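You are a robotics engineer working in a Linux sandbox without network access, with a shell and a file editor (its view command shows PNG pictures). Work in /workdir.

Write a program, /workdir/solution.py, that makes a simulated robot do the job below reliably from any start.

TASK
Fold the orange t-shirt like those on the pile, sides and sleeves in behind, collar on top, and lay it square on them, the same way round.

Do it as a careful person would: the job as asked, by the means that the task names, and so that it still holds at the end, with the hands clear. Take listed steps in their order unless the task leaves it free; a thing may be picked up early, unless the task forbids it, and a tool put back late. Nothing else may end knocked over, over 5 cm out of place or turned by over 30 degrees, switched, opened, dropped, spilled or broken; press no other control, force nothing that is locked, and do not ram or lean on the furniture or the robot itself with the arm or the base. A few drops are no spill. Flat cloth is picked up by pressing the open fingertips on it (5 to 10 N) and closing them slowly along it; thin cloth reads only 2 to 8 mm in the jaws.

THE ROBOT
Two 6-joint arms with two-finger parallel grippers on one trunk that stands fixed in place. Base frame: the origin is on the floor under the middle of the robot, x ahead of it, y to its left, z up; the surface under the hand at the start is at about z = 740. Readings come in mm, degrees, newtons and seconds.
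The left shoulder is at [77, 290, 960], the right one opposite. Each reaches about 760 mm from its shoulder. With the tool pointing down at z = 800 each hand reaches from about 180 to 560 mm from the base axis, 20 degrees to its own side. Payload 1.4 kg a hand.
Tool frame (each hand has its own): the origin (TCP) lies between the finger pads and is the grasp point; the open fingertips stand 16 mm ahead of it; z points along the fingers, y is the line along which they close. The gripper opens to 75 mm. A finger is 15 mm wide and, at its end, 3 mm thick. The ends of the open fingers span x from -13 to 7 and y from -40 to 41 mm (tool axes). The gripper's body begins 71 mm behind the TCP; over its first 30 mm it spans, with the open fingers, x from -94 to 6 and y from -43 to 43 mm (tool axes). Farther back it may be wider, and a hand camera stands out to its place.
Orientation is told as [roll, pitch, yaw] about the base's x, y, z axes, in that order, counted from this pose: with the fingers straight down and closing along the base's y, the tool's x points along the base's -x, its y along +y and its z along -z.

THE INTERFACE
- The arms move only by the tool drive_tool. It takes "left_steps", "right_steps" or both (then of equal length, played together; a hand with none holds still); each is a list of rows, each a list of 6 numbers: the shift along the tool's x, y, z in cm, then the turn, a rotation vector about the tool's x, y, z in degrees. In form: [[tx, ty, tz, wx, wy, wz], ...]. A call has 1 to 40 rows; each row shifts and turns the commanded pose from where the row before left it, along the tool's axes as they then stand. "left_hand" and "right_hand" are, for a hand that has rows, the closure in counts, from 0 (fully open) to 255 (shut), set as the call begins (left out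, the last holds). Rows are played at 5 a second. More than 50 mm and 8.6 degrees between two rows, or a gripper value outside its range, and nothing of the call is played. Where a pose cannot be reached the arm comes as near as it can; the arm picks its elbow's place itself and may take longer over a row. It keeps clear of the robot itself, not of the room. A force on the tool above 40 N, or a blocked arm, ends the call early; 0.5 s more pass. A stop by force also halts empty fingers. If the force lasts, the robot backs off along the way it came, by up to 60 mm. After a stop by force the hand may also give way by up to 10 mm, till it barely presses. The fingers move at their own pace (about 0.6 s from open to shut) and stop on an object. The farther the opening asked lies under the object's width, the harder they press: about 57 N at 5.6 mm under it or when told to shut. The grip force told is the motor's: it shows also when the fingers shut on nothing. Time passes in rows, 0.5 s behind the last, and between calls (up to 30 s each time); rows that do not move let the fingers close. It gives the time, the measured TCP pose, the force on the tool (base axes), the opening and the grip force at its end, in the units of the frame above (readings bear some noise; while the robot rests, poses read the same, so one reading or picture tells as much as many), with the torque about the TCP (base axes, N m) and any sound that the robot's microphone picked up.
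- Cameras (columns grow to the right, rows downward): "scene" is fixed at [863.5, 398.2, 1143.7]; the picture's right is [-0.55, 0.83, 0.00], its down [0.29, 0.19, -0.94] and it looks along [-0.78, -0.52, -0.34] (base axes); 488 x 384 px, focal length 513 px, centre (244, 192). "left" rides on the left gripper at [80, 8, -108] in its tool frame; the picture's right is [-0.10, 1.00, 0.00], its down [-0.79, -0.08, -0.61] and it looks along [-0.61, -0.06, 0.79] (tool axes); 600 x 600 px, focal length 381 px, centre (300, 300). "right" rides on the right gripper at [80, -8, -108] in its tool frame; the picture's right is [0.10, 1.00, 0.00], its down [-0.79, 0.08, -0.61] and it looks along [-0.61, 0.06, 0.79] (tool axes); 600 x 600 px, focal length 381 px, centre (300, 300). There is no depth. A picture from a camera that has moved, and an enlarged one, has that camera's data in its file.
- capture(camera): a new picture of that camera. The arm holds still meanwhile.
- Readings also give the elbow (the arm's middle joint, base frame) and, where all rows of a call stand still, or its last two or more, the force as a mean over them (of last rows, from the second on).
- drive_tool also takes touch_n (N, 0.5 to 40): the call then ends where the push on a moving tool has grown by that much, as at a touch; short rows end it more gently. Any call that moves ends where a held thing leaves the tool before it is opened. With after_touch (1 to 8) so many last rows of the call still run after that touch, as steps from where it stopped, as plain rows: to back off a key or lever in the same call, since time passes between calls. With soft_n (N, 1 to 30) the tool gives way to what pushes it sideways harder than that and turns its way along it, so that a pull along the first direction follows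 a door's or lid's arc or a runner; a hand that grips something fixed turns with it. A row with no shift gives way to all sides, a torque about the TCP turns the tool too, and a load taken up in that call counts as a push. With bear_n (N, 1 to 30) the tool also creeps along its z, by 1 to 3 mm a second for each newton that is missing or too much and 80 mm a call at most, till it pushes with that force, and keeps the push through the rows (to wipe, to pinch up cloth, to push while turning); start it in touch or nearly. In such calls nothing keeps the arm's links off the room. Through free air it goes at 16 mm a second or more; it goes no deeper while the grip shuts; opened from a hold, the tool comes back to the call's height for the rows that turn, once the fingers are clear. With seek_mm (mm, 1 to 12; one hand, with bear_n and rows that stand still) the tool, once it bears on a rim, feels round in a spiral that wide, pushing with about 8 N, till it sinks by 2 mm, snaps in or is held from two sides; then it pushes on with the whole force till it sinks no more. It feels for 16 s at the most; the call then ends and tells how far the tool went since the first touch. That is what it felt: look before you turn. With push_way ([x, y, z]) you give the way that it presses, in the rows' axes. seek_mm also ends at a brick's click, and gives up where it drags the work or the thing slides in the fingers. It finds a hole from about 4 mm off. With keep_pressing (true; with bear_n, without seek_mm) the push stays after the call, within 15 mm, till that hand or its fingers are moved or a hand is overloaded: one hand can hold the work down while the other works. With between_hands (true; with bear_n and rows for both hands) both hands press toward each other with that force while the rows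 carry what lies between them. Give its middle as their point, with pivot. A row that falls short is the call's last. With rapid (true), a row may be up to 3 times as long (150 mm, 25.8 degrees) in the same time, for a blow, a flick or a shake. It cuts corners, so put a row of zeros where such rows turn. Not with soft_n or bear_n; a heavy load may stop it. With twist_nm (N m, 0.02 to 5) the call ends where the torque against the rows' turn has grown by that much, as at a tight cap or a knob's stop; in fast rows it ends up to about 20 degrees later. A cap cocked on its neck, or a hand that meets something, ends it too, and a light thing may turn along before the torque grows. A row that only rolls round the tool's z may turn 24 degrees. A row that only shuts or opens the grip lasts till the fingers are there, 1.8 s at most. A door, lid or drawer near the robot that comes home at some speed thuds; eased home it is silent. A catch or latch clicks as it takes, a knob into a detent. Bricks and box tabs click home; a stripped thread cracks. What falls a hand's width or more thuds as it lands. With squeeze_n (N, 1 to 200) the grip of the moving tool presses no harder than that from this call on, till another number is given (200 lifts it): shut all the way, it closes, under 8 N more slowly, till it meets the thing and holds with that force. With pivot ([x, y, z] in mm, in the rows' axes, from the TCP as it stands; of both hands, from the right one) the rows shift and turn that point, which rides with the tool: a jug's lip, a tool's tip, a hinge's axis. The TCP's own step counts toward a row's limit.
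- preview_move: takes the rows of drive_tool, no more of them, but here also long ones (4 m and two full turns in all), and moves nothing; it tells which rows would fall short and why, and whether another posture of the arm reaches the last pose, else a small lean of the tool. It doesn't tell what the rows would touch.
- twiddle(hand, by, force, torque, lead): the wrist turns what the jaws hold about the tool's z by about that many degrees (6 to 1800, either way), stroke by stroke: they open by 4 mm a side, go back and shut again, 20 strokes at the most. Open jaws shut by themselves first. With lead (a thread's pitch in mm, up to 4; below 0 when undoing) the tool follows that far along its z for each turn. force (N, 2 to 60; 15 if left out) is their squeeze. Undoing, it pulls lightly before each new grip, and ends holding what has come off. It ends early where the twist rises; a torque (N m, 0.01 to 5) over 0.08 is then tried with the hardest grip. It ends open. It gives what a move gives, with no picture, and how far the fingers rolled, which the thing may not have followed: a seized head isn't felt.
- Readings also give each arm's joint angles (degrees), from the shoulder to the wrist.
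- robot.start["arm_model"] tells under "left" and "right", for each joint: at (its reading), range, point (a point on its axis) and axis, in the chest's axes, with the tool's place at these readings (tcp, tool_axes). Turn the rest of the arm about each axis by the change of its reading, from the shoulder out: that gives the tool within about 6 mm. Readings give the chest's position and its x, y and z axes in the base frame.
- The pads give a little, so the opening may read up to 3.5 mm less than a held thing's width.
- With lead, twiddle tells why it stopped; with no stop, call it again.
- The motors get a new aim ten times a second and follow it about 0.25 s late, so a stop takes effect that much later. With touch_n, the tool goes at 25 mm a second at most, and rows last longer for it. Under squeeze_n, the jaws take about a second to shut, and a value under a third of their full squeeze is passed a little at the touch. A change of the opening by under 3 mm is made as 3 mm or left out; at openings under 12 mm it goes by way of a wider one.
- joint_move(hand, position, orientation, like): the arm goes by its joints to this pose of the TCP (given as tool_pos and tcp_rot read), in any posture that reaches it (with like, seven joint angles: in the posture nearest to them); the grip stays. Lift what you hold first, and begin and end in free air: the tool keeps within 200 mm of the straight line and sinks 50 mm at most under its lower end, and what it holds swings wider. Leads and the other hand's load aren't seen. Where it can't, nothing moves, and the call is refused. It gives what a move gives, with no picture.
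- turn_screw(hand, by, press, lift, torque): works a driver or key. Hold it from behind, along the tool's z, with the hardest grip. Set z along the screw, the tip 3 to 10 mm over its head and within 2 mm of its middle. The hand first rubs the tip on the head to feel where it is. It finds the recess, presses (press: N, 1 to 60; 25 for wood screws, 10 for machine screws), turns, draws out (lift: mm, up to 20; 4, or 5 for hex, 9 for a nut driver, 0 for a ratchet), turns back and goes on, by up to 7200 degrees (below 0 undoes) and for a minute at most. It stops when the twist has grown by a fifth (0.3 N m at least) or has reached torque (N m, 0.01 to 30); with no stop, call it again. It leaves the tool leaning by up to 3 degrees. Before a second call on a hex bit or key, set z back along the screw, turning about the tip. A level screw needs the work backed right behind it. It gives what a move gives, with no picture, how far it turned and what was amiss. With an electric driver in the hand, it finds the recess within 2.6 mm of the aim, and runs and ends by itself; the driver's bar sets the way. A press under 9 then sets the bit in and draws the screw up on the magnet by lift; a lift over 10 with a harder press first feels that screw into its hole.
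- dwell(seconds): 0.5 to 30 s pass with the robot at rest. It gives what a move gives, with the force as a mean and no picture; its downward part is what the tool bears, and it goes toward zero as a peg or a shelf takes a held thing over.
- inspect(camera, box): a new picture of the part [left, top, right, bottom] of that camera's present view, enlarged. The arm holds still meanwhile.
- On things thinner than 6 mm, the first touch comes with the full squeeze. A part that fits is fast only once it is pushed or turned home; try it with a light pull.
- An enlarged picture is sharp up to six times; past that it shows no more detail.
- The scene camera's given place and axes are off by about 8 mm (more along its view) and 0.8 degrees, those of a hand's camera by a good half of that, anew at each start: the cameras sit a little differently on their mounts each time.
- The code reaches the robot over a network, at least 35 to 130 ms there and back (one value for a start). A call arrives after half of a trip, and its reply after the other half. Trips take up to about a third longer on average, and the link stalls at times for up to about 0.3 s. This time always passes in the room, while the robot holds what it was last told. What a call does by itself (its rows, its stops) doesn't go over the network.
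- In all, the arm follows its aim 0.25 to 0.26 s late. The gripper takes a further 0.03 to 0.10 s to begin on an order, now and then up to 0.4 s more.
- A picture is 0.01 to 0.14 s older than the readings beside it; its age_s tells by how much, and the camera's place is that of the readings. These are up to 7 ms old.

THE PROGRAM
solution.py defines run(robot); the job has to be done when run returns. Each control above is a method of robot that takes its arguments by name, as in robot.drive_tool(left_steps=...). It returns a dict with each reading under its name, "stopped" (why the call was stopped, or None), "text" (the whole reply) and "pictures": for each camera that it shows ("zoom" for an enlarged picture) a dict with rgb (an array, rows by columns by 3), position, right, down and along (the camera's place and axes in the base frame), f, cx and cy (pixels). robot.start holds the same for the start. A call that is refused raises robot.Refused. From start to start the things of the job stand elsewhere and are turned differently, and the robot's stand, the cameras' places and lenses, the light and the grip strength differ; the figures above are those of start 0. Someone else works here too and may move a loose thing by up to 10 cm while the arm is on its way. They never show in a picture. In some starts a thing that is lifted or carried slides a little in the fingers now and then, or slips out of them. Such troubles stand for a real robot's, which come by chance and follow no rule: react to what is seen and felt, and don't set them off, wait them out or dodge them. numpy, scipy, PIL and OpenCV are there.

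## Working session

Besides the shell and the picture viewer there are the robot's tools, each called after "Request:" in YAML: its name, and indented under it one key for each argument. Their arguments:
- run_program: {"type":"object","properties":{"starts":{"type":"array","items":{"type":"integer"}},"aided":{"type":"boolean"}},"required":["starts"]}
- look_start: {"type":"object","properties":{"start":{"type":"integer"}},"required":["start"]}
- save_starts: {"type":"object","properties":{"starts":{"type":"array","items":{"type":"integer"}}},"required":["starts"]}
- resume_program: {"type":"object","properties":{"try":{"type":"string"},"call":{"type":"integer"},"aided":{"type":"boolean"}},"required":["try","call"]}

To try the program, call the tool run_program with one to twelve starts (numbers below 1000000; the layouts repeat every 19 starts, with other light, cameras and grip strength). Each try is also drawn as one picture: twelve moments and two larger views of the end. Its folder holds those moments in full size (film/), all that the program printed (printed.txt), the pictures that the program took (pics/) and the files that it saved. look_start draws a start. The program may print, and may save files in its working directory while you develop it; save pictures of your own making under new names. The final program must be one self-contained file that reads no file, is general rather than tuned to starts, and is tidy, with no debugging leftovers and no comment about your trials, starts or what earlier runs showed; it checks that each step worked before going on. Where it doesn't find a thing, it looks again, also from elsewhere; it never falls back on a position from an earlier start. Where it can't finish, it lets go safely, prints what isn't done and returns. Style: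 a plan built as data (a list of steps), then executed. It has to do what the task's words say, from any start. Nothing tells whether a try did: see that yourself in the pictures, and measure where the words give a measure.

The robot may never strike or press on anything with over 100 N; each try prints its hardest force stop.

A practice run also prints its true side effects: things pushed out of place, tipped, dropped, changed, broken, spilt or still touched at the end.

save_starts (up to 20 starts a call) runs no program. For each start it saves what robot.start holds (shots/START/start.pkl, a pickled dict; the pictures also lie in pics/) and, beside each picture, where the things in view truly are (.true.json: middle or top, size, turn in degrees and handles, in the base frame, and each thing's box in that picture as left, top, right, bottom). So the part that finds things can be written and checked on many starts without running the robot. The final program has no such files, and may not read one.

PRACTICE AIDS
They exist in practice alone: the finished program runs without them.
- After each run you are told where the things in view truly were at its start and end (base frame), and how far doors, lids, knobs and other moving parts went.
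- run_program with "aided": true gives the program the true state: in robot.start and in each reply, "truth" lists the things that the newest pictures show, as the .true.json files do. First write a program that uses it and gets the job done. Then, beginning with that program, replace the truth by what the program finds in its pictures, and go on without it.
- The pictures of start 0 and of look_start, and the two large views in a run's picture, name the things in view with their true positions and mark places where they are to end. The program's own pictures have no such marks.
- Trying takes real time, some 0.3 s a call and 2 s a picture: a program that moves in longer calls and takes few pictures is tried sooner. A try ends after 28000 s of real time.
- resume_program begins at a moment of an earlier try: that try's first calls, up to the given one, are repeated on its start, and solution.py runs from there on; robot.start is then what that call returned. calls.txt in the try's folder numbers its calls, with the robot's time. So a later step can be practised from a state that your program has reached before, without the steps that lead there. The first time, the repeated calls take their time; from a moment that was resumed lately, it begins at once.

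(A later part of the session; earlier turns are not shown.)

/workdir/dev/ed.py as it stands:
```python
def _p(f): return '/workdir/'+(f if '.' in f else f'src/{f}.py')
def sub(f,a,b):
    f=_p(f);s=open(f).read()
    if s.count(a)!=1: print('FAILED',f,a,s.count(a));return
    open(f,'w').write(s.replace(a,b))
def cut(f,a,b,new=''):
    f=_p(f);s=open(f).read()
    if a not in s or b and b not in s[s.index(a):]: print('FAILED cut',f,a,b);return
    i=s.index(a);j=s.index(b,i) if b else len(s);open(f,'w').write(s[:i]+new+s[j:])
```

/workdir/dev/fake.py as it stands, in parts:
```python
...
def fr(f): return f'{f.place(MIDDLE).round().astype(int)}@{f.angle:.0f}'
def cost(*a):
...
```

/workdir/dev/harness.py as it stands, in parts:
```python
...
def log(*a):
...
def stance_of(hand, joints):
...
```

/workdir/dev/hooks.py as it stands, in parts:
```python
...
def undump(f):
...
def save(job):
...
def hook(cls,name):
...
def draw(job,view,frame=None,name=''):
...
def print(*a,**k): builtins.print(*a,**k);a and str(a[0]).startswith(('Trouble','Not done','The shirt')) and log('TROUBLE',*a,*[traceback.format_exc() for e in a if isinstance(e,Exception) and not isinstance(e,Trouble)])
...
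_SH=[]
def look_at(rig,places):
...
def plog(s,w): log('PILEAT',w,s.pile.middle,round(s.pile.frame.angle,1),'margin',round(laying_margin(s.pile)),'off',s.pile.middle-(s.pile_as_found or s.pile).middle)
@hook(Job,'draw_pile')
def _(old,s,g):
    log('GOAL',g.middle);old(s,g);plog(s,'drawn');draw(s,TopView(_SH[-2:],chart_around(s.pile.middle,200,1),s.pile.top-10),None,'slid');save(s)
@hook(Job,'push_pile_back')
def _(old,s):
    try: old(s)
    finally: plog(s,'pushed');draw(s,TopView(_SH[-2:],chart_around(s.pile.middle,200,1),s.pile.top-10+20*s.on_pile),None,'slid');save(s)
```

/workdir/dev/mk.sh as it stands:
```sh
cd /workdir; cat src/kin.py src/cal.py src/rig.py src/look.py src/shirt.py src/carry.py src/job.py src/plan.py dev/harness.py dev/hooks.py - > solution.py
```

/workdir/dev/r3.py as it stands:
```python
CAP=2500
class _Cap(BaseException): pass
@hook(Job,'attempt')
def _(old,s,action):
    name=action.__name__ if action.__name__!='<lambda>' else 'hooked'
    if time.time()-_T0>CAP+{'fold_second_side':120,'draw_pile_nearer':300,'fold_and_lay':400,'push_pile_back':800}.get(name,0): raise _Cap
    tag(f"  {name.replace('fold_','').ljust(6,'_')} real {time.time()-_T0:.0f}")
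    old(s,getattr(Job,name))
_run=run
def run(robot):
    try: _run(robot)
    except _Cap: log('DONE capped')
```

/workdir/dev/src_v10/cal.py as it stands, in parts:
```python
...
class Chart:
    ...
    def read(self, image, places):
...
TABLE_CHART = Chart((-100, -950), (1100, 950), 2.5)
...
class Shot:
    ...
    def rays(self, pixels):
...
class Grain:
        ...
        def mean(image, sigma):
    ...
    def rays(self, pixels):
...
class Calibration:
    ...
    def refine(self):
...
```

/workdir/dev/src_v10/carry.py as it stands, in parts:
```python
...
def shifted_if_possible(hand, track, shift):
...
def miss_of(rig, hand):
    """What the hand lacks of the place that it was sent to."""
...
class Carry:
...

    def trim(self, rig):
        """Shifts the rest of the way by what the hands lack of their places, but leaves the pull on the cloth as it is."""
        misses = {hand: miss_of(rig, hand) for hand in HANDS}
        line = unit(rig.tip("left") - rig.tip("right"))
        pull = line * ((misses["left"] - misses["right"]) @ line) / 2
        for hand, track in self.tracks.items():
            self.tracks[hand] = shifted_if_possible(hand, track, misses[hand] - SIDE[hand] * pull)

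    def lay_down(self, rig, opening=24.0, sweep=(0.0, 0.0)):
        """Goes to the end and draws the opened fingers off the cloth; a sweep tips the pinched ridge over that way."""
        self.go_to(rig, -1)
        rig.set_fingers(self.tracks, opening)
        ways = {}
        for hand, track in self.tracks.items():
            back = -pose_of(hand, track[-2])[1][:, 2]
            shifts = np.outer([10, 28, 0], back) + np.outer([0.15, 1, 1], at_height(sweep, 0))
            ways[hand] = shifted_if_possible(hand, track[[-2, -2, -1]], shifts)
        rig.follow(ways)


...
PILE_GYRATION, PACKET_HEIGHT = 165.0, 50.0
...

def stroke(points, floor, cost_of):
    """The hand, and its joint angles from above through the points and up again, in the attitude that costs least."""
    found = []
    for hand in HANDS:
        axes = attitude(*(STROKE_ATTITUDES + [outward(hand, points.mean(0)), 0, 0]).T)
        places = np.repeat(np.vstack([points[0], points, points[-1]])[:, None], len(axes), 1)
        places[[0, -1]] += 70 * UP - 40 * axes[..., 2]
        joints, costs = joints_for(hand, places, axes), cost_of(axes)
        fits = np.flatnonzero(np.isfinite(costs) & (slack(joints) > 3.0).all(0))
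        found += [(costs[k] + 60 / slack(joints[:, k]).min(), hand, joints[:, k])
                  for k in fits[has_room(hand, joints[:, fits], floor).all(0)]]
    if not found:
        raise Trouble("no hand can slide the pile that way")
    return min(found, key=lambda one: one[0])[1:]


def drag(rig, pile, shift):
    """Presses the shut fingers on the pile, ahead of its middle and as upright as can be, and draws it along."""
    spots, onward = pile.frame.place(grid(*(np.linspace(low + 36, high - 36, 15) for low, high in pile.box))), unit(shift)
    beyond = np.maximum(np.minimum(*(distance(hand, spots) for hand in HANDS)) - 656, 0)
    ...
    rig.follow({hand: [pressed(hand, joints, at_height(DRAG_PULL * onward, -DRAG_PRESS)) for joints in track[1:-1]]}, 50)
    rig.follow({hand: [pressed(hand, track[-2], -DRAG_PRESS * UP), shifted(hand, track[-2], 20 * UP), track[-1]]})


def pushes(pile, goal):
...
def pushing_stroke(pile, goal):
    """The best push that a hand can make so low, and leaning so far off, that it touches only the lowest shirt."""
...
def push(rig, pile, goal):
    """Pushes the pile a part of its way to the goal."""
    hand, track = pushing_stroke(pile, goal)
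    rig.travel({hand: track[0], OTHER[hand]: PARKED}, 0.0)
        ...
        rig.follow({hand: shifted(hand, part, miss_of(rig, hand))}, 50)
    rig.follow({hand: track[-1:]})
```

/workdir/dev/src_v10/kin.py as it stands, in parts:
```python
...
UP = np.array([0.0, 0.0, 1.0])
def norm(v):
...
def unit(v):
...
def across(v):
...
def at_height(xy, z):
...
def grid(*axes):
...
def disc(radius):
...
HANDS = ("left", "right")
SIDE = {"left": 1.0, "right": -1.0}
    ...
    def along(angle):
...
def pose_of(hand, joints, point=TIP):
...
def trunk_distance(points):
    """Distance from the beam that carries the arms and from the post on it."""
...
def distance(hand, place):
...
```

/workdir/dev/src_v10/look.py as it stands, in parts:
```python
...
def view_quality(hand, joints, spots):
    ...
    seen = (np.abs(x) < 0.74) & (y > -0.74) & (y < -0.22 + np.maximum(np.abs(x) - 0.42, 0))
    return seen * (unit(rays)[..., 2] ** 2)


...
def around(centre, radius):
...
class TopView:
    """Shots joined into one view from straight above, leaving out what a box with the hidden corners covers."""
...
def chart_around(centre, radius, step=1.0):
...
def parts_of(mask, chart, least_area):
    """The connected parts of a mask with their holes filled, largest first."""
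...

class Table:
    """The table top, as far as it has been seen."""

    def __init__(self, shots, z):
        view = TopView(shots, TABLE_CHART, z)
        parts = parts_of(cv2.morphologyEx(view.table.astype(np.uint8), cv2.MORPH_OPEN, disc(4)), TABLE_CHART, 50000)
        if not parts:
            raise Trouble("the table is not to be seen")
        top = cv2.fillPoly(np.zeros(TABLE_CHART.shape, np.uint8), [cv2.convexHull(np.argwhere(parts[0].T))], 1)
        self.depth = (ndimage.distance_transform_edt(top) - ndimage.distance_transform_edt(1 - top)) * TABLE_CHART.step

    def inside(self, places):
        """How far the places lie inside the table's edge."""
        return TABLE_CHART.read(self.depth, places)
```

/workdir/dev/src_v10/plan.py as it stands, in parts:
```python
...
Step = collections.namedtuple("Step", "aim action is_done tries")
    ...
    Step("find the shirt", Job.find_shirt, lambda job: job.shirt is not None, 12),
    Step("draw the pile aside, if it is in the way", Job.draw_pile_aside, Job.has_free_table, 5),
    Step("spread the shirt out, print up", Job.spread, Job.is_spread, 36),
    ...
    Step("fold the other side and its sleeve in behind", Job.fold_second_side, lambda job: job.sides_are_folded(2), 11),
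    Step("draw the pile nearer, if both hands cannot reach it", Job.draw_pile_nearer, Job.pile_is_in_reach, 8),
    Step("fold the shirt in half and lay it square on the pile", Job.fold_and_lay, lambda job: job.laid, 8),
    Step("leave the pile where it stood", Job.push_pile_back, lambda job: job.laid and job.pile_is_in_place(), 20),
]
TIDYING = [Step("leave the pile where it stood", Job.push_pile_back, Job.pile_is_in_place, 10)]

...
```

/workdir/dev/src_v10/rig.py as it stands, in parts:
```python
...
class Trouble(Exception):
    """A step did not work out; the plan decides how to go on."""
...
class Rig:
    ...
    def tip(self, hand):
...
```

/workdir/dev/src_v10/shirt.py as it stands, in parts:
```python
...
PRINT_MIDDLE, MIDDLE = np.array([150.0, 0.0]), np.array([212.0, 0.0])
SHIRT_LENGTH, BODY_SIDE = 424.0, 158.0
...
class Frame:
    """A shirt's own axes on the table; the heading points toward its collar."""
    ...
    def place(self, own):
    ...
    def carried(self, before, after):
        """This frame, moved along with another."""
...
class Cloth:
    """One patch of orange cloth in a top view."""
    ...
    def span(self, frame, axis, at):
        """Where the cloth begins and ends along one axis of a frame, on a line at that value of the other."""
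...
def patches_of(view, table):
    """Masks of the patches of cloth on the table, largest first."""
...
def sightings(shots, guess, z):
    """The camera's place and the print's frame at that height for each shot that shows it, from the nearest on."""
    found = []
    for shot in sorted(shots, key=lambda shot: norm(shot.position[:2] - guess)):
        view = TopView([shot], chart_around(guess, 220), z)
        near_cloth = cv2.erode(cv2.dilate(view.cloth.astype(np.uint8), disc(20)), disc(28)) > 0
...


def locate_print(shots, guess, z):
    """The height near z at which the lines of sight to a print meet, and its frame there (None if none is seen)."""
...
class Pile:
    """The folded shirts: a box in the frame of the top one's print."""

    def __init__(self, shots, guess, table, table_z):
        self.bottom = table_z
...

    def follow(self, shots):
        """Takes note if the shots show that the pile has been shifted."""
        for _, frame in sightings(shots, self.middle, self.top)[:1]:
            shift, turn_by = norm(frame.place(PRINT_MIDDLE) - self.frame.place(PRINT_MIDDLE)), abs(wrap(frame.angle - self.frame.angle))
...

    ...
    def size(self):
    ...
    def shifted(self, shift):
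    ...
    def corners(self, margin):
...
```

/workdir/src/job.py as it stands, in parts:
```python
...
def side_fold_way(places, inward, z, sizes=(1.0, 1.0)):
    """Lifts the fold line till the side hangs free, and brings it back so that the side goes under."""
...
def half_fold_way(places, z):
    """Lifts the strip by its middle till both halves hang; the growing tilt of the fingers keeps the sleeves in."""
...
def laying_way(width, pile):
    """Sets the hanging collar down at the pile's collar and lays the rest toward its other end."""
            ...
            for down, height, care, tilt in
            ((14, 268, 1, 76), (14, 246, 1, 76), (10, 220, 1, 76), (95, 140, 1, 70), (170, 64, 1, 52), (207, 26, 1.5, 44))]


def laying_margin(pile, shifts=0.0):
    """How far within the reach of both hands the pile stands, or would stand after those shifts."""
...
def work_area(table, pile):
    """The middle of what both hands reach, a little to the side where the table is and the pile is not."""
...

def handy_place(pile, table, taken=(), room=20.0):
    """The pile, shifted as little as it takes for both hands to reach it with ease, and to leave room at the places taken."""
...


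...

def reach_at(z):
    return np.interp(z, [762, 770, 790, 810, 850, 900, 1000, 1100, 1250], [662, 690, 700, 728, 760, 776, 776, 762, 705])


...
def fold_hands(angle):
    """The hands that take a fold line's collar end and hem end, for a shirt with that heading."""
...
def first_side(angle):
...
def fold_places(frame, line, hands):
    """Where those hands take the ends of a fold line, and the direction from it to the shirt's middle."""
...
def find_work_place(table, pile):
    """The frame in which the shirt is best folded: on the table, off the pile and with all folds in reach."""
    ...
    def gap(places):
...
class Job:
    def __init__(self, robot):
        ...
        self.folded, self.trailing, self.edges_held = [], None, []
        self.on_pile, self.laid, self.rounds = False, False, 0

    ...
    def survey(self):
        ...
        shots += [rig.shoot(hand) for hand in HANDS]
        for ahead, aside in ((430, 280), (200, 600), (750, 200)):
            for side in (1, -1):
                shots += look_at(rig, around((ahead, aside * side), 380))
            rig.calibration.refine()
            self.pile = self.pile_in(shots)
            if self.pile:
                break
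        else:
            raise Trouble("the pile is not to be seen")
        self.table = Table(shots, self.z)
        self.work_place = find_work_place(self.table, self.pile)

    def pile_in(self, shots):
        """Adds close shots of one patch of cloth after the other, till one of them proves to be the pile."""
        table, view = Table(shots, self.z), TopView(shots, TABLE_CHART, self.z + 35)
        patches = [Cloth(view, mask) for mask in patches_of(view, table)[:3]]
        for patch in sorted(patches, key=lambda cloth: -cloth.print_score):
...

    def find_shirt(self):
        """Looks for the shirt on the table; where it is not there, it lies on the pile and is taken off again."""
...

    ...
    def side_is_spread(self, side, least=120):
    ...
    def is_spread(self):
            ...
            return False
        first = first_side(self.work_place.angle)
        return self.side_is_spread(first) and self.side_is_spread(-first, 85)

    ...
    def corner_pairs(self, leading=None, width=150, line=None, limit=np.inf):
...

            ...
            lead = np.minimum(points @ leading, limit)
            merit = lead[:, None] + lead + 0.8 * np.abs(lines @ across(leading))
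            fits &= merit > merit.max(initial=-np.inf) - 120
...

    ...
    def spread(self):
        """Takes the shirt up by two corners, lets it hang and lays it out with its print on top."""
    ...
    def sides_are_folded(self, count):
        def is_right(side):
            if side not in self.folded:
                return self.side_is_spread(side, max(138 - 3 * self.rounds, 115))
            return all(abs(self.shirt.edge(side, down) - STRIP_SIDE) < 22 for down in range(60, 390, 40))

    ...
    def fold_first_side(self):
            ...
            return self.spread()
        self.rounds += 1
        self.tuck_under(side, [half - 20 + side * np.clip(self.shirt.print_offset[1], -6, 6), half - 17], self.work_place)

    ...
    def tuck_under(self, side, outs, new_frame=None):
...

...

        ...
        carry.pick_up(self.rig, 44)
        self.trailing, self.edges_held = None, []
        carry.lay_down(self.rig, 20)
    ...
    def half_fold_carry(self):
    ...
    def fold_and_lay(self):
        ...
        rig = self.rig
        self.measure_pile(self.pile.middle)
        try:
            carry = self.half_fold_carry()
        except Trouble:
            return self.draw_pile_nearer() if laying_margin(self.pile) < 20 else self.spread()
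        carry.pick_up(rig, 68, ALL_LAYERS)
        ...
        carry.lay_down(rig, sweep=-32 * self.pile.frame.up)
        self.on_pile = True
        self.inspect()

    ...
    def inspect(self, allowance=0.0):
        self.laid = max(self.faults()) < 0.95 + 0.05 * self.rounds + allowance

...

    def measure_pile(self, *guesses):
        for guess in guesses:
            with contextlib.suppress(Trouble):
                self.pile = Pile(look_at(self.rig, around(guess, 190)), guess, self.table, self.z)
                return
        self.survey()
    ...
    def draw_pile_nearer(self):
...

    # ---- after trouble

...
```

```bash
cd /workdir; cat dev/x1.py; cat > dev/x5.py <<'EOF'
import sys,glob,re,numpy as np
rows=[]
for d in sorted(glob.glob('/workdir/runs/0*')):
    if int(d[14:17])<int(sys.argv[1]): continue
    try: L=open(d+'/log.txt').read().split('\n')
    except: continue
    looks=[(l,L[i+1]) for i,l in enumerate(L) if l.startswith('LOOK')]
    w=[l for l in L if 'WORK [' in l]
    if not w: continue
    first=1 if float(w[0].split()[-1])>0 else -1
    def E(s): return np.array([[float(x) for x in m.split()] for m in re.findall(r'\[([^\]]*)\]',s)])
    for (a,ae),(b,be) in zip(looks,looks[1:]):
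        if 'first_' in b and 'held []' in b and 'ends' in ae and 'ends' in be:
            h=re.search(r'held \[(.*?)\]',a)[1];A,B=E(ae),E(be);k=int(first>0)
            rows.append((str(int(h)*first) if h not in('None','') else h,d[14:17],d.split('start')[1],int(d.split('start')[1])%19,'before near',np.abs(A[7:10,k]).astype(int),'far',np.abs(A[7:10,1-k]).astype(int),'sum',np.ptp(A[7:10],axis=1).astype(int),'pr',A[10,1]*first,'after',np.ptp(B[7:10],axis=1).astype(int),'pr',B[10,1]*first,re.search(r'top \d+',b)[0]))
for r in sorted(rows,key=lambda r:(r[0],r[13].min())): print(*r)
EOF
python3 dev/x5.py 37
```

```text
import glob,re,sys,numpy as np
rows=[]
for d in sorted(glob.glob('/workdir/runs/0*')):
    r=int(d.split('/')[-1][:3])
    if r<int(sys.argv[1]): continue
    try: L=open(d+'/log.txt').read().split('\n')
    except: continue
    st=int(d.split('start')[-1].split('_')[0]);w=None;prev=None
    for i,l in enumerate(L):
        if l.startswith('PILE ') and 'WORK [' in l: w=[float(x) for x in re.findall(r'-?[\d.]+',l.split('WORK')[1])]
        if l.startswith('CARRY'): c=i
        if l.startswith('LOOK'):
            if 'first_' in l and 'held []' in l and w and 'ends' in L[i+1]:
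                m=[float(x) for x in re.findall(r'-?[\d.]+',l.split('mid')[1].split('front')[0])]
                e=re.findall(r'-?[\d.]+|nan',L[i+1].split('edges')[1].split('pr')[0]);e=np.array(e,float).reshape(-1,2)
                hang=re.findall(r'\[([^\]]*)\]',L[c+5]);
                rows.append((st%19,f'{st%19:2d} {r} {st:4d} work {w} got {m[0]-w[0]:4.0f} {m[1]-w[1]:4.0f} {m[2]-w[2]:3.0f} width {(e[:,1]-e[:,0])[2:].astype(int)} before {prev} hang',*[' '.join(h.split()[:2]) for h in hang]))
            prev=re.search(r'open (\S+) top (\S+) held (\S+)',l);prev=prev and ' '.join(prev.groups())
for r in sorted(rows): print(*r[1:])
-1 038 1061 16 before near [154 159 125] far [130 111  96] sum [284 270 221] pr -1.6 after [199 174 137] pr -13.1 top 773
-1 038 1055 10 before near [147 154 167] far [145 134 132] sum [292 288 299] pr -9.6 after [215 213 214] pr 6.5 top 771
-1 039 1074 10 before near [159 159 158] far [137 136 146] sum [296 295 304] pr -12.9 after [220 231 248] pr -7.6 top 768
-1 039 1065 1 before near [161 157 154] far [135 145 158] sum [296 302 312] pr 0.9 after [230 233 237] pr 4.0 top 766
-1 040 1094 11 before near [155 152 147] far [153 149 156] sum [308 301 303] pr 2.2 after [236 237 232] pr 0.7 top 769
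-1 038 1049 4 before near [157 157 148] far [141 146 159] sum [298 303 307] pr 9.9 after [235 234 239] pr 4.2 top 767
-1 038 1046 1 before near [160 156 151] far [147 152 159] sum [307 308 310] pr 1.6 after [236 238 251] pr 3.8 top 771
-1 038 1062 17 before near [165 165 146] far [128 123 123] sum [293 288 269] pr -10.8 after [236 254 258] pr -6.9 top 779
-1 039 1075 11 before near [159 154 150] far [155 155 156] sum [314 309 306] pr 5.5 after [237 236 239] pr 3.9 top 771
-1 039 1080 16 before near [157 157 157] far [132 147 158] sum [289 304 315] pr -2.0 after [237 240 249] pr 0.5 top 770
-1 040 1093 10 before near [160 159 156] far [142 154 163] sum [302 313 319] pr 6.9 after [238 239 245] pr 0.8 top 763
1 038 1047 2 before near [149 154 158] far [142 128 124] sum [291 282 282] pr 10.0 after [207 191 186] pr -2.1 top 773
1 040 1100 17 before near [154 153 178] far [132 123 109] sum [286 276 287] pr -4.2 after [205 196 188] pr 8.8 top 779
1 039 1066 2 before near [155 155 156] far [145 137 120] sum [300 292 276] pr 8.5 after [209 200 194] pr -4.3 top 777
1 040 1100 17 before near [148 137 163] far [140 135 128] sum [288 272 291] pr -0.6 after [204 202 196] pr 17.4 top 772
1 038 1056 11 before near [154 152 152] far [150 151 157] sum [304 303 309] pr 5.5 after [201 205 209] pr -6.2 top 768
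1 038 1061 16 before near [150 160 154] far [147 133 144] sum [297 293 298] pr -0.7 after [214 207 205] pr 0.5 top 771
1 038 1056 11 before near [155 150 147] far [153 153 149] sum [308 303 296] pr 1.7 after [207 213 219] pr -8.3 top 759
1 038 1060 15 before near [136 146 160] far [155 151 143] sum [291 297 303] pr -0.7 after [229 218 209] pr 6.9 top 795
1 038 1047 2 before near [142 146 145] far [155 153 153] sum [297 299 298] pr 8.8 after [226 219 210] pr 8.8 top 765
1 040 1098 15 before near [151 152 154] far [146 150 129] sum [297 302 283] pr 6.0 after [225 226 210] pr 10.3 top 791
1 040 1100 17 before near [146 146 169] far [149 140 134] sum [295 286 303] pr -2.0 after [225 217 210] pr 10.3 top 787
1 038 1045 0 before near [147 141 155] far [140 135 136] sum [287 276 291] pr 1.6 after [220 218 212] pr 7.7 top 771
1 040 1100 17 before near [153 156 158] far [159 157 155] sum [312 313 313] pr -1.1 after [223 221 224] pr 9.5 top 767
1 039 1075 11 before near [153 154 159] far [157 156 155] sum [310 310 314] pr 1.0 after [224 223 223] pr 6.0 top 770
1 040 1085 2 before near [150 151 152] far [155 153 149] sum [305 304 301] pr 4.3 after [225 224 225] pr 9.6 top 764
1 039 1066 2 before near [144 146 147] far [154 150 149] sum [298 296 296] pr 4.0 after [229 225 231] pr 7.7 top 767
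1 038 1048 3 before near [156 157 154] far [157 148 140] sum [313 305 294] pr -1.4 after [234 231 226] pr 4.7 top 764
1 040 1087 4 before near [154 152 146] far [154 147 133] sum [308 299 279] pr 2.9 after [232 227 229] pr 4.4 top 765
1 039 1064 0 before near [153 153 151] far [151 153 146] sum [304 306 297] pr 4.1 after [234 236 233] pr 5.7 top 768
1 038 1062 17 before near [134 124 129] far [147 126 106] sum [281 250 235] pr 1.7 after [238 242 257] pr 9.3 top 772
None 040 1085 2 before near [120 110 100] far [160 156 158] sum [280 266 258] pr -8.1 after [223 232 221] pr 0.4 top 776
```

```bash
cd /workdir; cat > /tmp/e.py <<'EOF'
exec(open('dev/ed.py').read())
# --- looking
sub('look','''    return seen * (unit(rays)[..., 2] ** 2)''','''    past_trunk = trunk_distance(spots - rays * (spots[:, 2:] - 870.0) / np.minimum(rays[..., 2:], -1)) > 30
    return seen * past_trunk * unit(rays)[..., 2] ** 2''')
cut('look','class Table:','    def inside(self','''class Table:
    """The table top, as far as it has been seen."""

    def __init__(self, shots, z):
        self.shots, self.z = list(shots), z
        self.add([])

    def add(self, shots):
        self.shots += shots
        view = TopView(self.shots, TABLE_CHART, self.z)
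        parts = parts_of(cv2.morphologyEx(view.table.astype(np.uint8), cv2.MORPH_OPEN, disc(4)), TABLE_CHART, 50000)
        if not parts:
            raise Trouble("the table is not to be seen")
        top = cv2.fillPoly(np.zeros(TABLE_CHART.shape, np.uint8), [cv2.convexHull(np.argwhere(parts[0].T))], 1)
        self.depth = (ndimage.distance_transform_edt(top) - ndimage.distance_transform_edt(1 - top)) * TABLE_CHART.step

''')
cut('shirt','    def __init__(self, shots, guess, table, table_z):','    def follow(self','''    def __init__(self, rig, guess, table):
        """Measures the cloth about that place, with more shots for as long as a part of its rim is out of sight."""
        self.bottom, shots, wanted = rig.table_z, [], around(guess, 190)
        for _ in range(3):
            shots += look_at(rig, wanted)
            table.add(shots[-2:])
            self.top, self.frame = locate_print(shots, guess, self.bottom + 35)
            if self.frame is None:
                raise Trouble("this cloth shows no print")
            face = self.face_in(shots, table)
            outside = face.rim + 8 * face.normals
            hidden = outside[~face.chart.read(face.view.table, outside) & (table.inside(outside) > 25)]
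            if len(hidden) < 10:
                break
            wanted = around(hidden.mean(0), 110)
        self.box = np.array([np.mean([face.span(self.frame, 0, side) for side in (-50, 50)], 0),
                             np.mean([face.span(self.frame, 1, down) for down in (60, 120, 180)], 0)])
        if not (np.abs(self.gap(face.rim)).mean() < 7 and self.size.max() < 0.62 * SHIRT_LENGTH):
            raise Trouble("this cloth is not folded")

    def face_in(self, shots, table):
        chest = self.frame.place(PRINT_MIDDLE)
        view, below = (TopView(shots, chart_around(chest, 280), z) for z in (self.top - 4, self.bottom + 8))
        view.table |= below.table
        view.cloth &= ~view.table
        for mask in patches_of(view, table):
            if view.chart.read(mask, chest):
                return Cloth(view, mask)
        raise Trouble("this print is on no cloth")

''')
sub('shirt','sightings(shots, self.middle, self.top)[:1]','sightings(shots, self.frame.place(PRINT_MIDDLE), self.top)[:1]')
sub('shirt','view = TopView([shot], chart_around(guess, 220), z)','view = TopView([shot], chart_around(guess, 200), z)')
cut('job','        for ahead, aside in ((430, 280)','    def find_shirt(self','''        for ahead, aside in ((430, 280), (200, 600), (750, 200)):
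            for side in (1, -1):
                shots += look_at(rig, around((ahead, aside * side), 380))
            rig.calibration.refine()
            table, view = Table(shots, self.z), TopView(shots, TABLE_CHART, self.z + 35)
            patches = [Cloth(view, mask) for mask in patches_of(view, table)[:3]]
            for patch in sorted(patches, key=lambda cloth: -cloth.print_score):
                try:
                    self.pile, self.table = Pile(rig, patch.middle, table), table
                except Trouble:
                    continue
                self.work_place = find_work_place(self.table, self.pile)
                return
        raise Trouble("the pile is not to be seen")

''')
# --- the pile's places
cut('job','def handy_place(','def reach_at(','''def handy_place(pile, table, taken=(), room=20.0, excess=0.0):
    """The pile, shifted as little as it takes for both hands to reach it (but for an excess) and to leave room at the places taken."""
    shifts = grid(np.arange(-600, 601, 5), np.arange(-600, 601, 5))
    lacks = [30 - excess - laying_margin(pile, shifts)] + [room - pile.gap(place - shifts) for place in taken]
    lacks += [lack for corner in pile.corners(0)[:4, :2] for lack in (
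        -2 * table.inside(corner + shifts), np.minimum(*(distance(hand, corner + shifts) for hand in HANDS)) - 740 - excess)]
    return pile.shifted(shifts[(20 * np.maximum(lacks, 0).sum(0) + norm(shifts)).argmin()])


def place_aside(pile, table):
    """The pile, shifted if it stands where the shirt is to be spread."""
    middle = work_area(table, pile)
    return pile if pile.gap(middle) > 85 else handy_place(pile, table, [middle], 280, 65)


''')
cut('job','    def measure_pile(self','    # ---- after trouble','''    def follow_pile(self, shift=(0.0, 0.0)):
        """Finds the pile again by the print on its top, after about that shift."""
        pile = self.pile
        for share, radius in ((1, 190), (0.4, 190), (0, 260)):
            likely = pile.shifted(share * np.array(shift))
            height, top_print = locate_print(look_at(self.rig, around(likely.middle, radius)),
                                             likely.frame.place(PRINT_MIDDLE), pile.top + 35 * self.on_pile)
            if top_print:
                break
        else:
            raise Trouble("the pile is not to be seen")
        if self.on_pile:
            pile.frame, self.top_print = pile.frame.carried(self.top_print or top_print, top_print), top_print
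        else:
            pile.frame, pile.top = top_print, height

    def slide_pile(self, goal):
        """Gives the pile a push toward the goal; where no hand gets behind it, it is drawn along by its top."""
        self.pile_as_found = self.pile_as_found or self.pile.shifted(0.0)
        self.slides += 1
        shift = (0.0, 0.0)
        try:
            shift = push(self.rig, self.pile, goal)
        except OutOfReach:
            if self.on_pile:
                raise
            shift = drag(self.rig, self.pile, goal)
        finally:
            self.follow_pile(shift)

    def parking_place(self):
        return place_aside(self.pile_as_found or self.pile, self.table)

    def has_free_table(self):
        return self.shirt is not None and norm(self.pile.middle - self.parking_place().middle) < 12 + 3 * self.slides

    def slide_pile_aside(self):
        self.slide_pile(self.parking_place())

    def pile_is_in_reach(self):
        return self.sides_are_folded(2) and laying_margin(self.pile) > (15 if self.pile_as_found else 0)

    def slide_pile_nearer(self):
        self.slide_pile(handy_place(self.pile, self.table, self.shirt.rim[::8]))

    def pile_is_in_place(self):
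        return not self.pile_as_found or norm(self.pile.middle - self.pile_as_found.middle) < 22

    def slide_pile_back(self):
        self.slide_pile(self.pile_as_found)
        if self.laid and self.pile_is_in_place():
            self.inspect(0.4)

''')
sub('job','''        self.on_pile, self.laid, self.rounds = False, False, 0''','''        self.on_pile = self.laid = False
        self.first_folds = self.lays = self.slides = 0''')
sub('job','max(138 - 3 * self.rounds, 115)','max(138 - 3 * self.first_folds, 115)')
sub('job','        self.rounds += 1','        self.first_folds += 1')
sub('job','0.95 + 0.05 * self.rounds + allowance','0.95 + 0.1 * self.lays + allowance')
sub('job','''        self.measure_pile(self.pile.middle)
        try:
            carry = self.half_fold_carry()''','''        self.follow_pile()
        try:
            carry = self.half_fold_carry()''')
sub('job','self.draw_pile_nearer() if','self.slide_pile_nearer() if')
sub('job','''        self.on_pile = True
        self.inspect()''','''        self.on_pile, self.first_folds, self.lays = True, 0, self.lays + 1
        self.inspect()''')
sub('job','''        first = first_side(self.work_place.angle)
        return self.side_is_spread(first) and self.side_is_spread(-first, 85)''','''        held, first = self.edges_held[-1], first_side(self.work_place.angle)
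        least = {held: 120 if held == first else 85}
        return all(self.side_is_spread(side, least.get(side, max(146 - 2 * len(self.edges_held), 120))) for side in (1, -1))''')
sub('job','''        self.trailing, self.edges_held = None, []''','''        self.trailing, self.edges_held = None, [side] if new_frame else []''')
sub('job','+ 0.8 * np.abs(lines @ across(leading))','+ (0.8 if line is None else 1.3) * np.abs(lines @ across(leading))')
sub('job','((14, 268, 1, 76), (14, 246, 1, 76), (10, 220, 1, 76), (95, 140, 1, 70), (170, 64, 1, 52), (207, 26, 1.5, 44))','((11, 268, 1, 76), (11, 246, 1, 76), (7, 220, 1, 76), (92, 140, 1, 70), (167, 64, 1, 52), (204, 26, 2.5, 44))')
sub('plan','Step("draw the pile aside, if it is in the way", Job.draw_pile_aside, Job.has_free_table, 5)','Step("slide the pile aside, if it is in the way", Job.slide_pile_aside, Job.has_free_table, 40)')
sub('plan','Step("draw the pile nearer, if both hands cannot reach it", Job.draw_pile_nearer, Job.pile_is_in_reach, 8)','Step("slide the pile nearer, if both hands cannot reach it", Job.slide_pile_nearer, Job.pile_is_in_reach, 40)')
sub('plan','Job.push_pile_back, lambda','Job.slide_pile_back, lambda')
sub('plan','Job.push_pile_back, Job','Job.slide_pile_back, Job')
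sub('carry','''def stroke(points, floor, cost_of):''','''class OutOfReach(Trouble):
    """No hand can make a stroke."""


def stroke(points, floor, cost_of):''')
sub('carry','raise Trouble("no hand can slide the pile that way")','raise OutOfReach("no hand can slide the pile that way")')
sub('carry','''def drag(rig, pile, shift):
    """Presses the shut fingers on the pile, ahead of its middle and as upright as can be, and draws it along."""
''','''def drag(rig, pile, goal):
    """Presses the shut fingers on the pile, ahead of its middle and as upright as can be, and draws it along; gives the shift."""
    shift = goal.middle - pile.middle
''')
sub('carry','''shifted(hand, track[-2], 20 * UP), track[-1]]})
''','''shifted(hand, track[-2], 20 * UP), track[-1]]})
    return shift
''')
sub('carry','''        with contextlib.suppress(Trouble):
            return stroke(at_height(line, pile.bottom + 5), lambda _: pile.bottom, overhang)
    raise Trouble("no hand can push the pile back")''','''        with contextlib.suppress(OutOfReach):
            return *stroke(at_height(line, pile.bottom + 5), lambda _: pile.bottom, overhang), shift
    raise OutOfReach("no hand can push the pile that way")''')
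sub('carry','''    """Pushes the pile a part of its way to the goal."""
    hand, track = pushing_stroke(pile, goal)''','''    """Pushes the pile a part of its way to the goal, and gives the shift."""
    hand, track, shift = pushing_stroke(pile, goal)''')
sub('carry','''    rig.follow({hand: track[-1:]})
''','''    rig.follow({hand: track[-1:]})
    return shift
''')
cut('carry','    def trim(self, rig):','    def lay_down(','''    def trim(self, rig):
        """Shifts the rest of the way by what the hands lack of their places, but leaves the pull on the cloth as it is.

        Cloth leaves the jaws the way that it was pinched, so it hangs off to the side to which they have turned since.
        """
        misses = {hand: miss_of(rig, hand) for hand in HANDS}
        line = unit(rig.tip("left") - rig.tip("right"))
        pull = line * ((misses["left"] - misses["right"]) @ line) / 2
        axes = {hand: pose_of(hand, track)[1] for hand, track in self.tracks.items()}
        sway = np.mean([axes[hand] @ -axes[hand][index, 2] for index, hands in self.pinches for hand in hands], 0) @ line
        for hand, track in self.tracks.items():
            self.tracks[hand] = shifted_if_possible(hand, track, misses[hand] - SIDE[hand] * pull - np.outer(36 * sway, line))

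''')
sub('dev/hooks.py',"""@hook(Job,'draw_pile')
def _(old,s,g):
    log('GOAL',g.middle);old(s,g);plog(s,'drawn');draw(s,TopView(_SH[-2:],chart_around(s.pile.middle,200,1),s.pile.top-10),None,'slid');save(s)
@hook(Job,'push_pile_back')
def _(old,s):
    try: old(s)""","""@hook(Job,'slide_pile')
def _(old,s,g):
    log('GOAL',g.middle)
    try: old(s,g)""")
sub('dev/r3.py',"'draw_pile_nearer':300,'fold_and_lay':400,'push_pile_back':800","'slide_pile_nearer':300,'fold_and_lay':500,'slide_pile_back':900")
EOF
python3 /tmp/e.py; sh dev/mk.sh </dev/null; cat dev/t32.py; grep -n "rounds\|measure_pile\|draw_pile\|pile_in(" src/*.py
```

```text
from fake import *
import sys
for k in map(int,sys.argv[1:]):
    t,p=scene_of(k);p=place_aside(p,t);t0=time.time()
    q=handy_place(p,t);f=find_work_place(t,p);H=fold_hands(f.angle);s1=first_side(f.angle)
    print(k,'margin',round(laying_margin(p)),'park',q.middle,p.frame.own(q.middle)-p.box.mean(1),'work',fr(f),round(time.time()-t0,1),'gap',q.gap(f.place(grid(range(0,425,20),[-85,85]))).min().round(),'inside',t.inside(f.place(grid([0,424],[-85,85]))))
    pl={h:f.place([220,48*SIDE[h]]) for h in HANDS};st=half_fold_way(pl,740)
    ln=lambda f,s:fold_places(f,[[45,76*s],[400,76*s]],H)
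    print('  x2',cost(side_fold_way(*ln(f,-s1),740),p.floor),'x3',cost(st,q.floor),cost(st+laying_way(st[-1][4],q),q.floor))
    for pp in (p,q):
      for tw in(0,1):
        for w,sl in((250,0),(420,0),(260,s1)):
            g=spreading_places(t,pp,w,tw,sl)[0];sw=[station(abreast(np.array([430,f.place(MIDDLE)[1]/2]),90,w),1205)]+spreading_way(g,w,740)
            print('    ',['away','toward'][tw],w,fr(g),cost(sw,p.floor,90,HANDS,{h:joints_for(h,np.array([430,50+SIDE[h]*w/2,1205]),attitude(0,55)) for h in HANDS}),'in',t.inside(g.place(grid([0,406],[-w/2,w/2]))).min().round(),'gap',pp.gap(g.place(grid(range(0,407,20),[-w/2,0,w/2]))).min().round(),end='')
        print()
```

```bash
cd /workdir; cat > dev/t43.py <<'EOF'
from fake import *
import fake,sys
class R:
    def __getattr__(s,n): return lambda *a,**k:None
fake.miss_of=lambda *a:np.zeros(3)
ost=fake.stroke;LAST=[]
def st(points,*a):
    r=ost(points,*a);LAST[:]=[points,*r];return r
fake.stroke=st
def slide(p,goal,on=False):
    t0=time.time()
    try: sh=push(R(),p,goal);k='push';lever=LAST[0][0,:2]+30*unit(sh)-p.middle
    except OutOfReach:
        if on: raise
        sh=drag(R(),p,goal);k='drag';lever=LAST[0][0,:2]-p.middle
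    a=math.degrees(across(lever)@sh/PILE_GYRATION**2)
    p.frame=Frame(p.middle+sh*(1-(across(lever)@unit(sh))**2/PILE_GYRATION**2),p.frame.angle+a,p.box.mean(1))
    print('   ',k,LAST[1][0],np.round(stance_of(LAST[1],LAST[2][1])),'->',p.middle.round(),round(p.frame.angle),'margin',round(laying_margin(p)),round(time.time()-t0,1),flush=True)
for run,call in [a.split(':') for a in sys.argv[1:]]:
    job=undump(f'/workdir/runs/{run}/state_{int(call):03d}.pkl')[0];t=job.table;home=job.pile_as_found or job.pile;home.box[0,1]=225;p=home.shifted(0.);n=0
    w=find_work_place(t,p);g=place_aside(p,t);print(run,'home',p.middle,'aside',g.middle,'work',fr(w))
    try:
        while norm(p.middle-g.middle)>12+3*n: slide(p,g);n+=1
        print('  sleeve gap',p.gap(w.place([[114,-248*first_side(w.angle)],[114,-282*first_side(w.angle)]])))
        rim=w.place(grid(range(0,425,30),[-85,0,85]))
        while laying_margin(p)<15 and n<20: g=handy_place(p,t,rim);print('  goal',g.middle,round(laying_margin(g)));slide(p,g);n+=1
        s=half_fold_way({h:w.place([224,50*SIDE[h]]) for h in HANDS},740)
        print('  lay',cost(s+laying_way(s[-1][4],p),p.floor),'gap',p.gap(rim).min().round())
        while norm(p.middle-home.middle)>22 and n<30: slide(p,home,True);n+=1
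    except Trouble as e: print('  !!',e)
EOF
cd dev; python3 t43.py 040_start1094:71 040_start1098:18 040_start1087:15 040_start1100:15
```

```text
040_start1094 home [ 129.3 -569.1] aside [ 129.3 -569.1] work [ 530 -130]@-24
  sleeve gap [768.1 800.3]
  goal [ 349.3 -309.1] 31
    push r [  47. -660.  747.  -40.   24.] -> [ 184. -504.] -44 margin -83 0.1
  goal [ 349.1 -309.3] 31
    push r [ 101. -594.  747.  -33.   35.] -> [ 239. -439.] -45 margin -45 0.1
  goal [ 349.  -309.4] 30
    push r [ 165. -539.  747.  -10.   43.] -> [ 294. -375.] -44 margin -24 0.1
  goal [ 348.8 -309.7] 31
    push r [ 211. -465.  747. -141.   -5.] -> [ 349. -310.] -44 margin 30 0.1
  lay 51s gap 31.0
    push l [ 435. -222.  747.  -42.   43.] -> [ 289. -371.] -44 margin -29 0.1
    push r [ 375. -283.  747.  -48.   43.] -> [ 230. -431.] -44 margin -52 0.1
    push r [ 315. -344.  747.  -65.   43.] -> [ 170. -492.] -44 margin -68 0.1
    push r [ 228. -378.  747.  -74.   18.] -> [ 130. -567.] -44 margin -132 0.1
040_start1098 home [611.8 104.1] aside [ 701.8 -140.9] work [410 180]@-68
    push l [668. 241. 746. -14.  43.] -> [577.  27.] 47 margin 63 0.0
    push l [504. 122. 746.  46.  13.] -> [628. -42.] 47 margin 49 0.1
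    push l [555.  54. 746.  18.  43.] -> [ 679. -110.] 47 margin 16 0.1
    push l [615.  -4. 746.  47.  25.] -> [ 702. -141.] 46 margin -20 0.0
  sleeve gap [185.7 195. ]
  goal [631.7 -75.7] 59
    drag r [ 663. -104.  779.  123.   -5.] -> [632. -76.] 47 margin 59 2.2
  lay 72s gap 20.0
    push r [ 670. -206.  746.   17.   43.] -> [594.  -1.] 42 margin 63 0.2
    push r [ 644. -115.  746.  -49.   -9.] -> [562.  77.] 43 margin 50 0.1
    push r [456. -11. 746. -34.  18.] -> [610. 103.] 46 margin -6 0.1
040_start1087 home [ 779.8 -140.6] aside [ 779.8 -140.6] work [490 150]@16
  sleeve gap [54.  24.8]
  goal [ 629.8 -140.6] 33
    drag r [ 694. -149.  775.  117.   -6.] -> [ 630. -141.] 44 margin 37 3.9
  lay 39 gap 99.0
    push r [ 498. -205.  745.  -59.   -9.] -> [ 708. -106.] 45 margin -1 0.0
    push r [583. -59. 745.  68.  25.] -> [ 779. -140.] 47 margin -80 0.0
040_start1100 home [ 720.3 -189.3] aside [ 720.3 -189.3] work [460 130]@24
  sleeve gap [47.8 17.1]
  goal [ 630.3 -134.3] 33
    drag r [ 671. -161.  776.  117.   -5.] -> [ 630. -134.] 49 margin 33 3.4
  lay 45 gap 97.0
    push r [526. -70. 743.  68.  25.] -> [ 703. -179.] 49 margin -49 0.0
```

```bash
cd /workdir; cat > dev/t44.py <<'EOF'
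from fake import *
import fake,sys
ob=fake.best_frames;R=[]
def bf(*a): r=ob(*a);R[:]=r;return r
fake.best_frames=bf
job=undump('/workdir/runs/040_start1098/state_018.pkl')[0];t,p=job.table,job.pile
find_work_place(t,p);p=place_aside(p,t)
for c,f in R[:10]:
    H=fold_hands(f.angle);s1=first_side(f.angle)
    st=half_fold_way({h:f.place([220,55*SIDE[h]]) for h in HANDS},740);ln=lambda f,s:fold_places(f,[[45,76*s],[400,76*s]],H)
    print(fr(f),round(c,1),'x2',cost(side_fold_way(*ln(f,-s1),740),p.floor)[:14],'x3',cost(st,p.floor)[:14],t.inside(f.place(grid([0,424],[-85,85]))))
job=undump('/workdir/runs/040_start1094/state_188.pkl')[0];p=job.pile;p.box[0,1]=225
for m,a in(((349,-310),-44),((365,-330),-44),((380,-310),-30),((400,-320),-24)):
    p.frame=Frame(m,a,p.box.mean(1))
    try: c=job.half_fold_carry()
    except Trouble as e: print(m,e);continue
    print(m,a,round(laying_margin(p)),p.gap(job.shirt.rim).min().round(),c.cost,c.pinches)
    Rm=np.r_[at_height(p.frame.axes,0),[UP]]
    for k in (0,2,5,8):
      o=''
      for h in HANDS:
        t=c.tracks[h];a0=pose_of(h,t[c.marks[0] if h in c.pinches[-1][1] else 1])[1];dn=a0.T@-UP;rd=a0.T@at_height(job.shirt.frame.left,0)
        a=pose_of(h,t[c.marks[k]])[1];o+=f' {h[0]}{k} {np.round(stance_of(h,t[c.marks[k]])).astype(int)} d{np.round(10*Rm@a@dn).astype(int)} r{np.round(10*Rm@a@rd).astype(int)}'
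      print('    ',o)
EOF
cd dev; python3 t44.py
```

```text
[410 180]@-68 21.7 x2 8 x3 29s [-24.7 132.6 118.8 284.9]
[390 180]@-62 23.6 x2 10 x3 27s [-21.2 143.2  78.9 240.4]
[420 180]@-74 25.6 x2 6 x3 36s [-33.6 116.7 148.6 316.9]
[500 180]@16 31.4 x2 7 x3 8 [304.1 327.  -26.6  54.8]
[430 180]@-80 32.2 x2 4 x3 40s [-40.7  99.  180.9 341.2]
[490 180]@24 33.8 x2 4 x3 12 [332.3 330.6 -37.2  26.6]
[440 180]@-86 39.2 x2 3 x3 70 [-46.   84.9 212.1 360.6]
[470 180]@68 39.4 x2 3 x3 <the arms woul [346.5 339.4  19.5 -49.5]
[470 170]@62 39.8 x2 3 x3 <the arms woul [353.6 350.   -7.1 -56.6]
[370 180]@-56 41.3 x2 11 x3 23s [-16.  153.8  41.2 197.7]
(349, -310) -44 31 30.0 53.53372758645284 [(1, ('left', 'right'))]
      l0 [556 -85 741 -70  44] d[  0   0 -10] r[3 9 0] r0 [ 504 -193  741   95   44] d[  0   0 -10] r[3 9 0]
      l2 [ 558  -81 1006  -88   75] d[-6 -1 -8] r[-1 10 -1] r2 [ 502 -198 1006   65   67] d[ 1  4 -9] r[-2  9  3]
      l5 [ 471 -337  997  -83   95] d[-9 -2 -4] r[-2 10  1] r5 [ 381 -431  997   31   67] d[-1  4 -9] r[-7  6  3]
      l8 [ 329 -201  803 -119   67] d[-1 -4 -9] r[-5  8 -3] r8 [ 239 -294  803  -14  -15] d[ 7 -4 -5] r[-6 -2 -7]
(365, -330) -44 5 39.0 53.56707272493867 [(1, ('right',)), (4, ('left',))]
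      l0 [553 -90 741 -70  44] d[  0   0 -10] r[3 9 0] r0 [ 507 -188  752  -70  -30] d[ 4  2 -9] r[6 6 5]
      l2 [ 555  -86 1006  -89   75] d[-6 -1 -8] r[-1 10 -1] r2 [ 505 -192 1006 -100  -62] d[ 5  7 -5] r[0 5 9]
      l5 [ 483 -362  997  -68   95] d[-9  1 -4] r[ 0 10  1] r5 [ 401 -447  997 -134  -62] d[ 0  9 -5] r[-3  5  9]
      l8 [ 341 -225  803 -119   55] d[  0  -2 -10] r[-5  9 -1] r8 [ 259 -310  803  -89  -30] d[ 4  4 -9] r[4 8 5]
(380, -310) the arms would be in each other's way
(400, -320) the arms would be in each other's way
```

```bash
cd /workdir; cat > dev/t45.py <<'EOF'
from fake import *
import fake,sys
job=undump('/workdir/runs/040_start1094/state_188.pkl')[0];p=job.pile;p.box=np.array([[3,225.],[-91,92]]);f=job.shirt.frame
for a in map(int,sys.argv[1:]):
  for s in (-130,-100,-70,-40):
    for o in range(190,300,4):
        p.frame=Frame(f.place([212-s,-o]),a,p.box.mean(1))
        if p.gap(job.shirt.rim).min()>18: break
    print(a,s,p.middle.round(),round(laying_margin(p)),end=' ')
    try: c=job.half_fold_carry()
    except Trouble as e: print(e);continue
    o=f'{c.cost:.0f}'+'s'*(len(c.pinches)-1)
    Rm=np.r_[at_height(p.frame.axes,0),[UP]]
    for k in (5,8):
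      for h in HANDS:
        t=c.tracks[h];a0=pose_of(h,t[c.marks[0] if h in c.pinches[-1][1] else 1])[1];dn=a0.T@-UP;rd=a0.T@at_height(job.shirt.frame.left,0)
        A=pose_of(h,t[c.marks[k]])[1];o+=f' {h[0]}{k} d{np.round(10*Rm@A@dn).astype(int)} r{np.round(10*Rm@A@rd).astype(int)}'
    print(' '.join(o.split()),flush=True)
EOF
cd dev; (python3 t45.py -44 -25 > /tmp/a.txt &  python3 t45.py -35 -15 > /tmp/b.txt; wait); cat /tmp/a.txt /tmp/b.txt
```

```text
-44 -130 [ 335. -289.] 18 53 l5 d[-8 -1 -5] r[-2 10 2] r5 d[-1 4 -9] r[-7 6 3] l8 d[-1 -4 -9] r[-5 8 -3] r8 d[ 7 -4 -5] r[-6 -2 -7]
-44 -100 [ 361. -306.] 28 the arms would be in each other's way
-44 -70 [ 388. -318.] 3 the arms would be in each other's way
-44 -40 [ 413. -335.] -25 the left hand cannot reach [ 532. -360. 1045.]
-25 -130 [ 344. -271.] 23 42 l5 d[-5 -4 -7] r[-5 9 -1] r5 d[-1 4 -9] r[-5 8 4] l8 d[-1 -4 -9] r[-5 8 -3] r8 d[ 7 -4 -5] r[-6 0 -8]
-25 -100 [ 371. -284.] 50 36 l5 d[-5 -4 -7] r[-5 9 -1] r5 d[-1 4 -9] r[-7 6 3] l8 d[ 0 0 -10] r[-7 7 0] r8 d[ 0 -1 -10] r[-5 9 -1]
-25 -70 [ 400. -293.] 43 the arms would be in each other's way
-25 -40 [ 427. -306.] 16 the arms would be in each other's way
-35 -130 [ 342. -275.] 22 43 l5 d[-5 -4 -7] r[-5 9 -1] r5 d[-1 4 -9] r[-5 8 4] l8 d[-1 -4 -9] r[-5 8 -3] r8 d[ 7 -4 -5] r[-6 0 -8]
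-35 -100 [ 368. -291.] 47 37 l5 d[-8 -2 -5] r[-3 9 2] r5 d[-1 4 -9] r[-7 6 3] l8 d[ 0 0 -10] r[-5 9 0] r8 d[ -1 -2 -10] r[-3 9 -2]
-35 -70 [ 395. -304.] 22 the arms would be in each other's way
-35 -40 [ 420. -320.] -6 the left hand cannot reach [ 542. -326. 1045.]
-15 -130 [ 337. -285.] 19 39s l5 d[-4 -4 -8] r[-6 8 -1] r5 d[-4 8 -5] r[-1 5 9] l8 d[ 0 1 -10] r[-7 7 1] r8 d[ 2 4 -9] r[2 9 5]
-15 -100 [ 364. -298.] 46 35 l5 d[-4 -4 -8] r[-6 8 -1] r5 d[-5 2 -9] r[-6 6 5] l8 d[ 0 1 -10] r[-7 7 1] r8 d[ 0 -1 -10] r[-5 9 -1]
-15 -70 [ 393. -308.] 53 the arms would be in each other's way
-15 -40 [ 420. -320.] 26 the arms would be in each other's way
```

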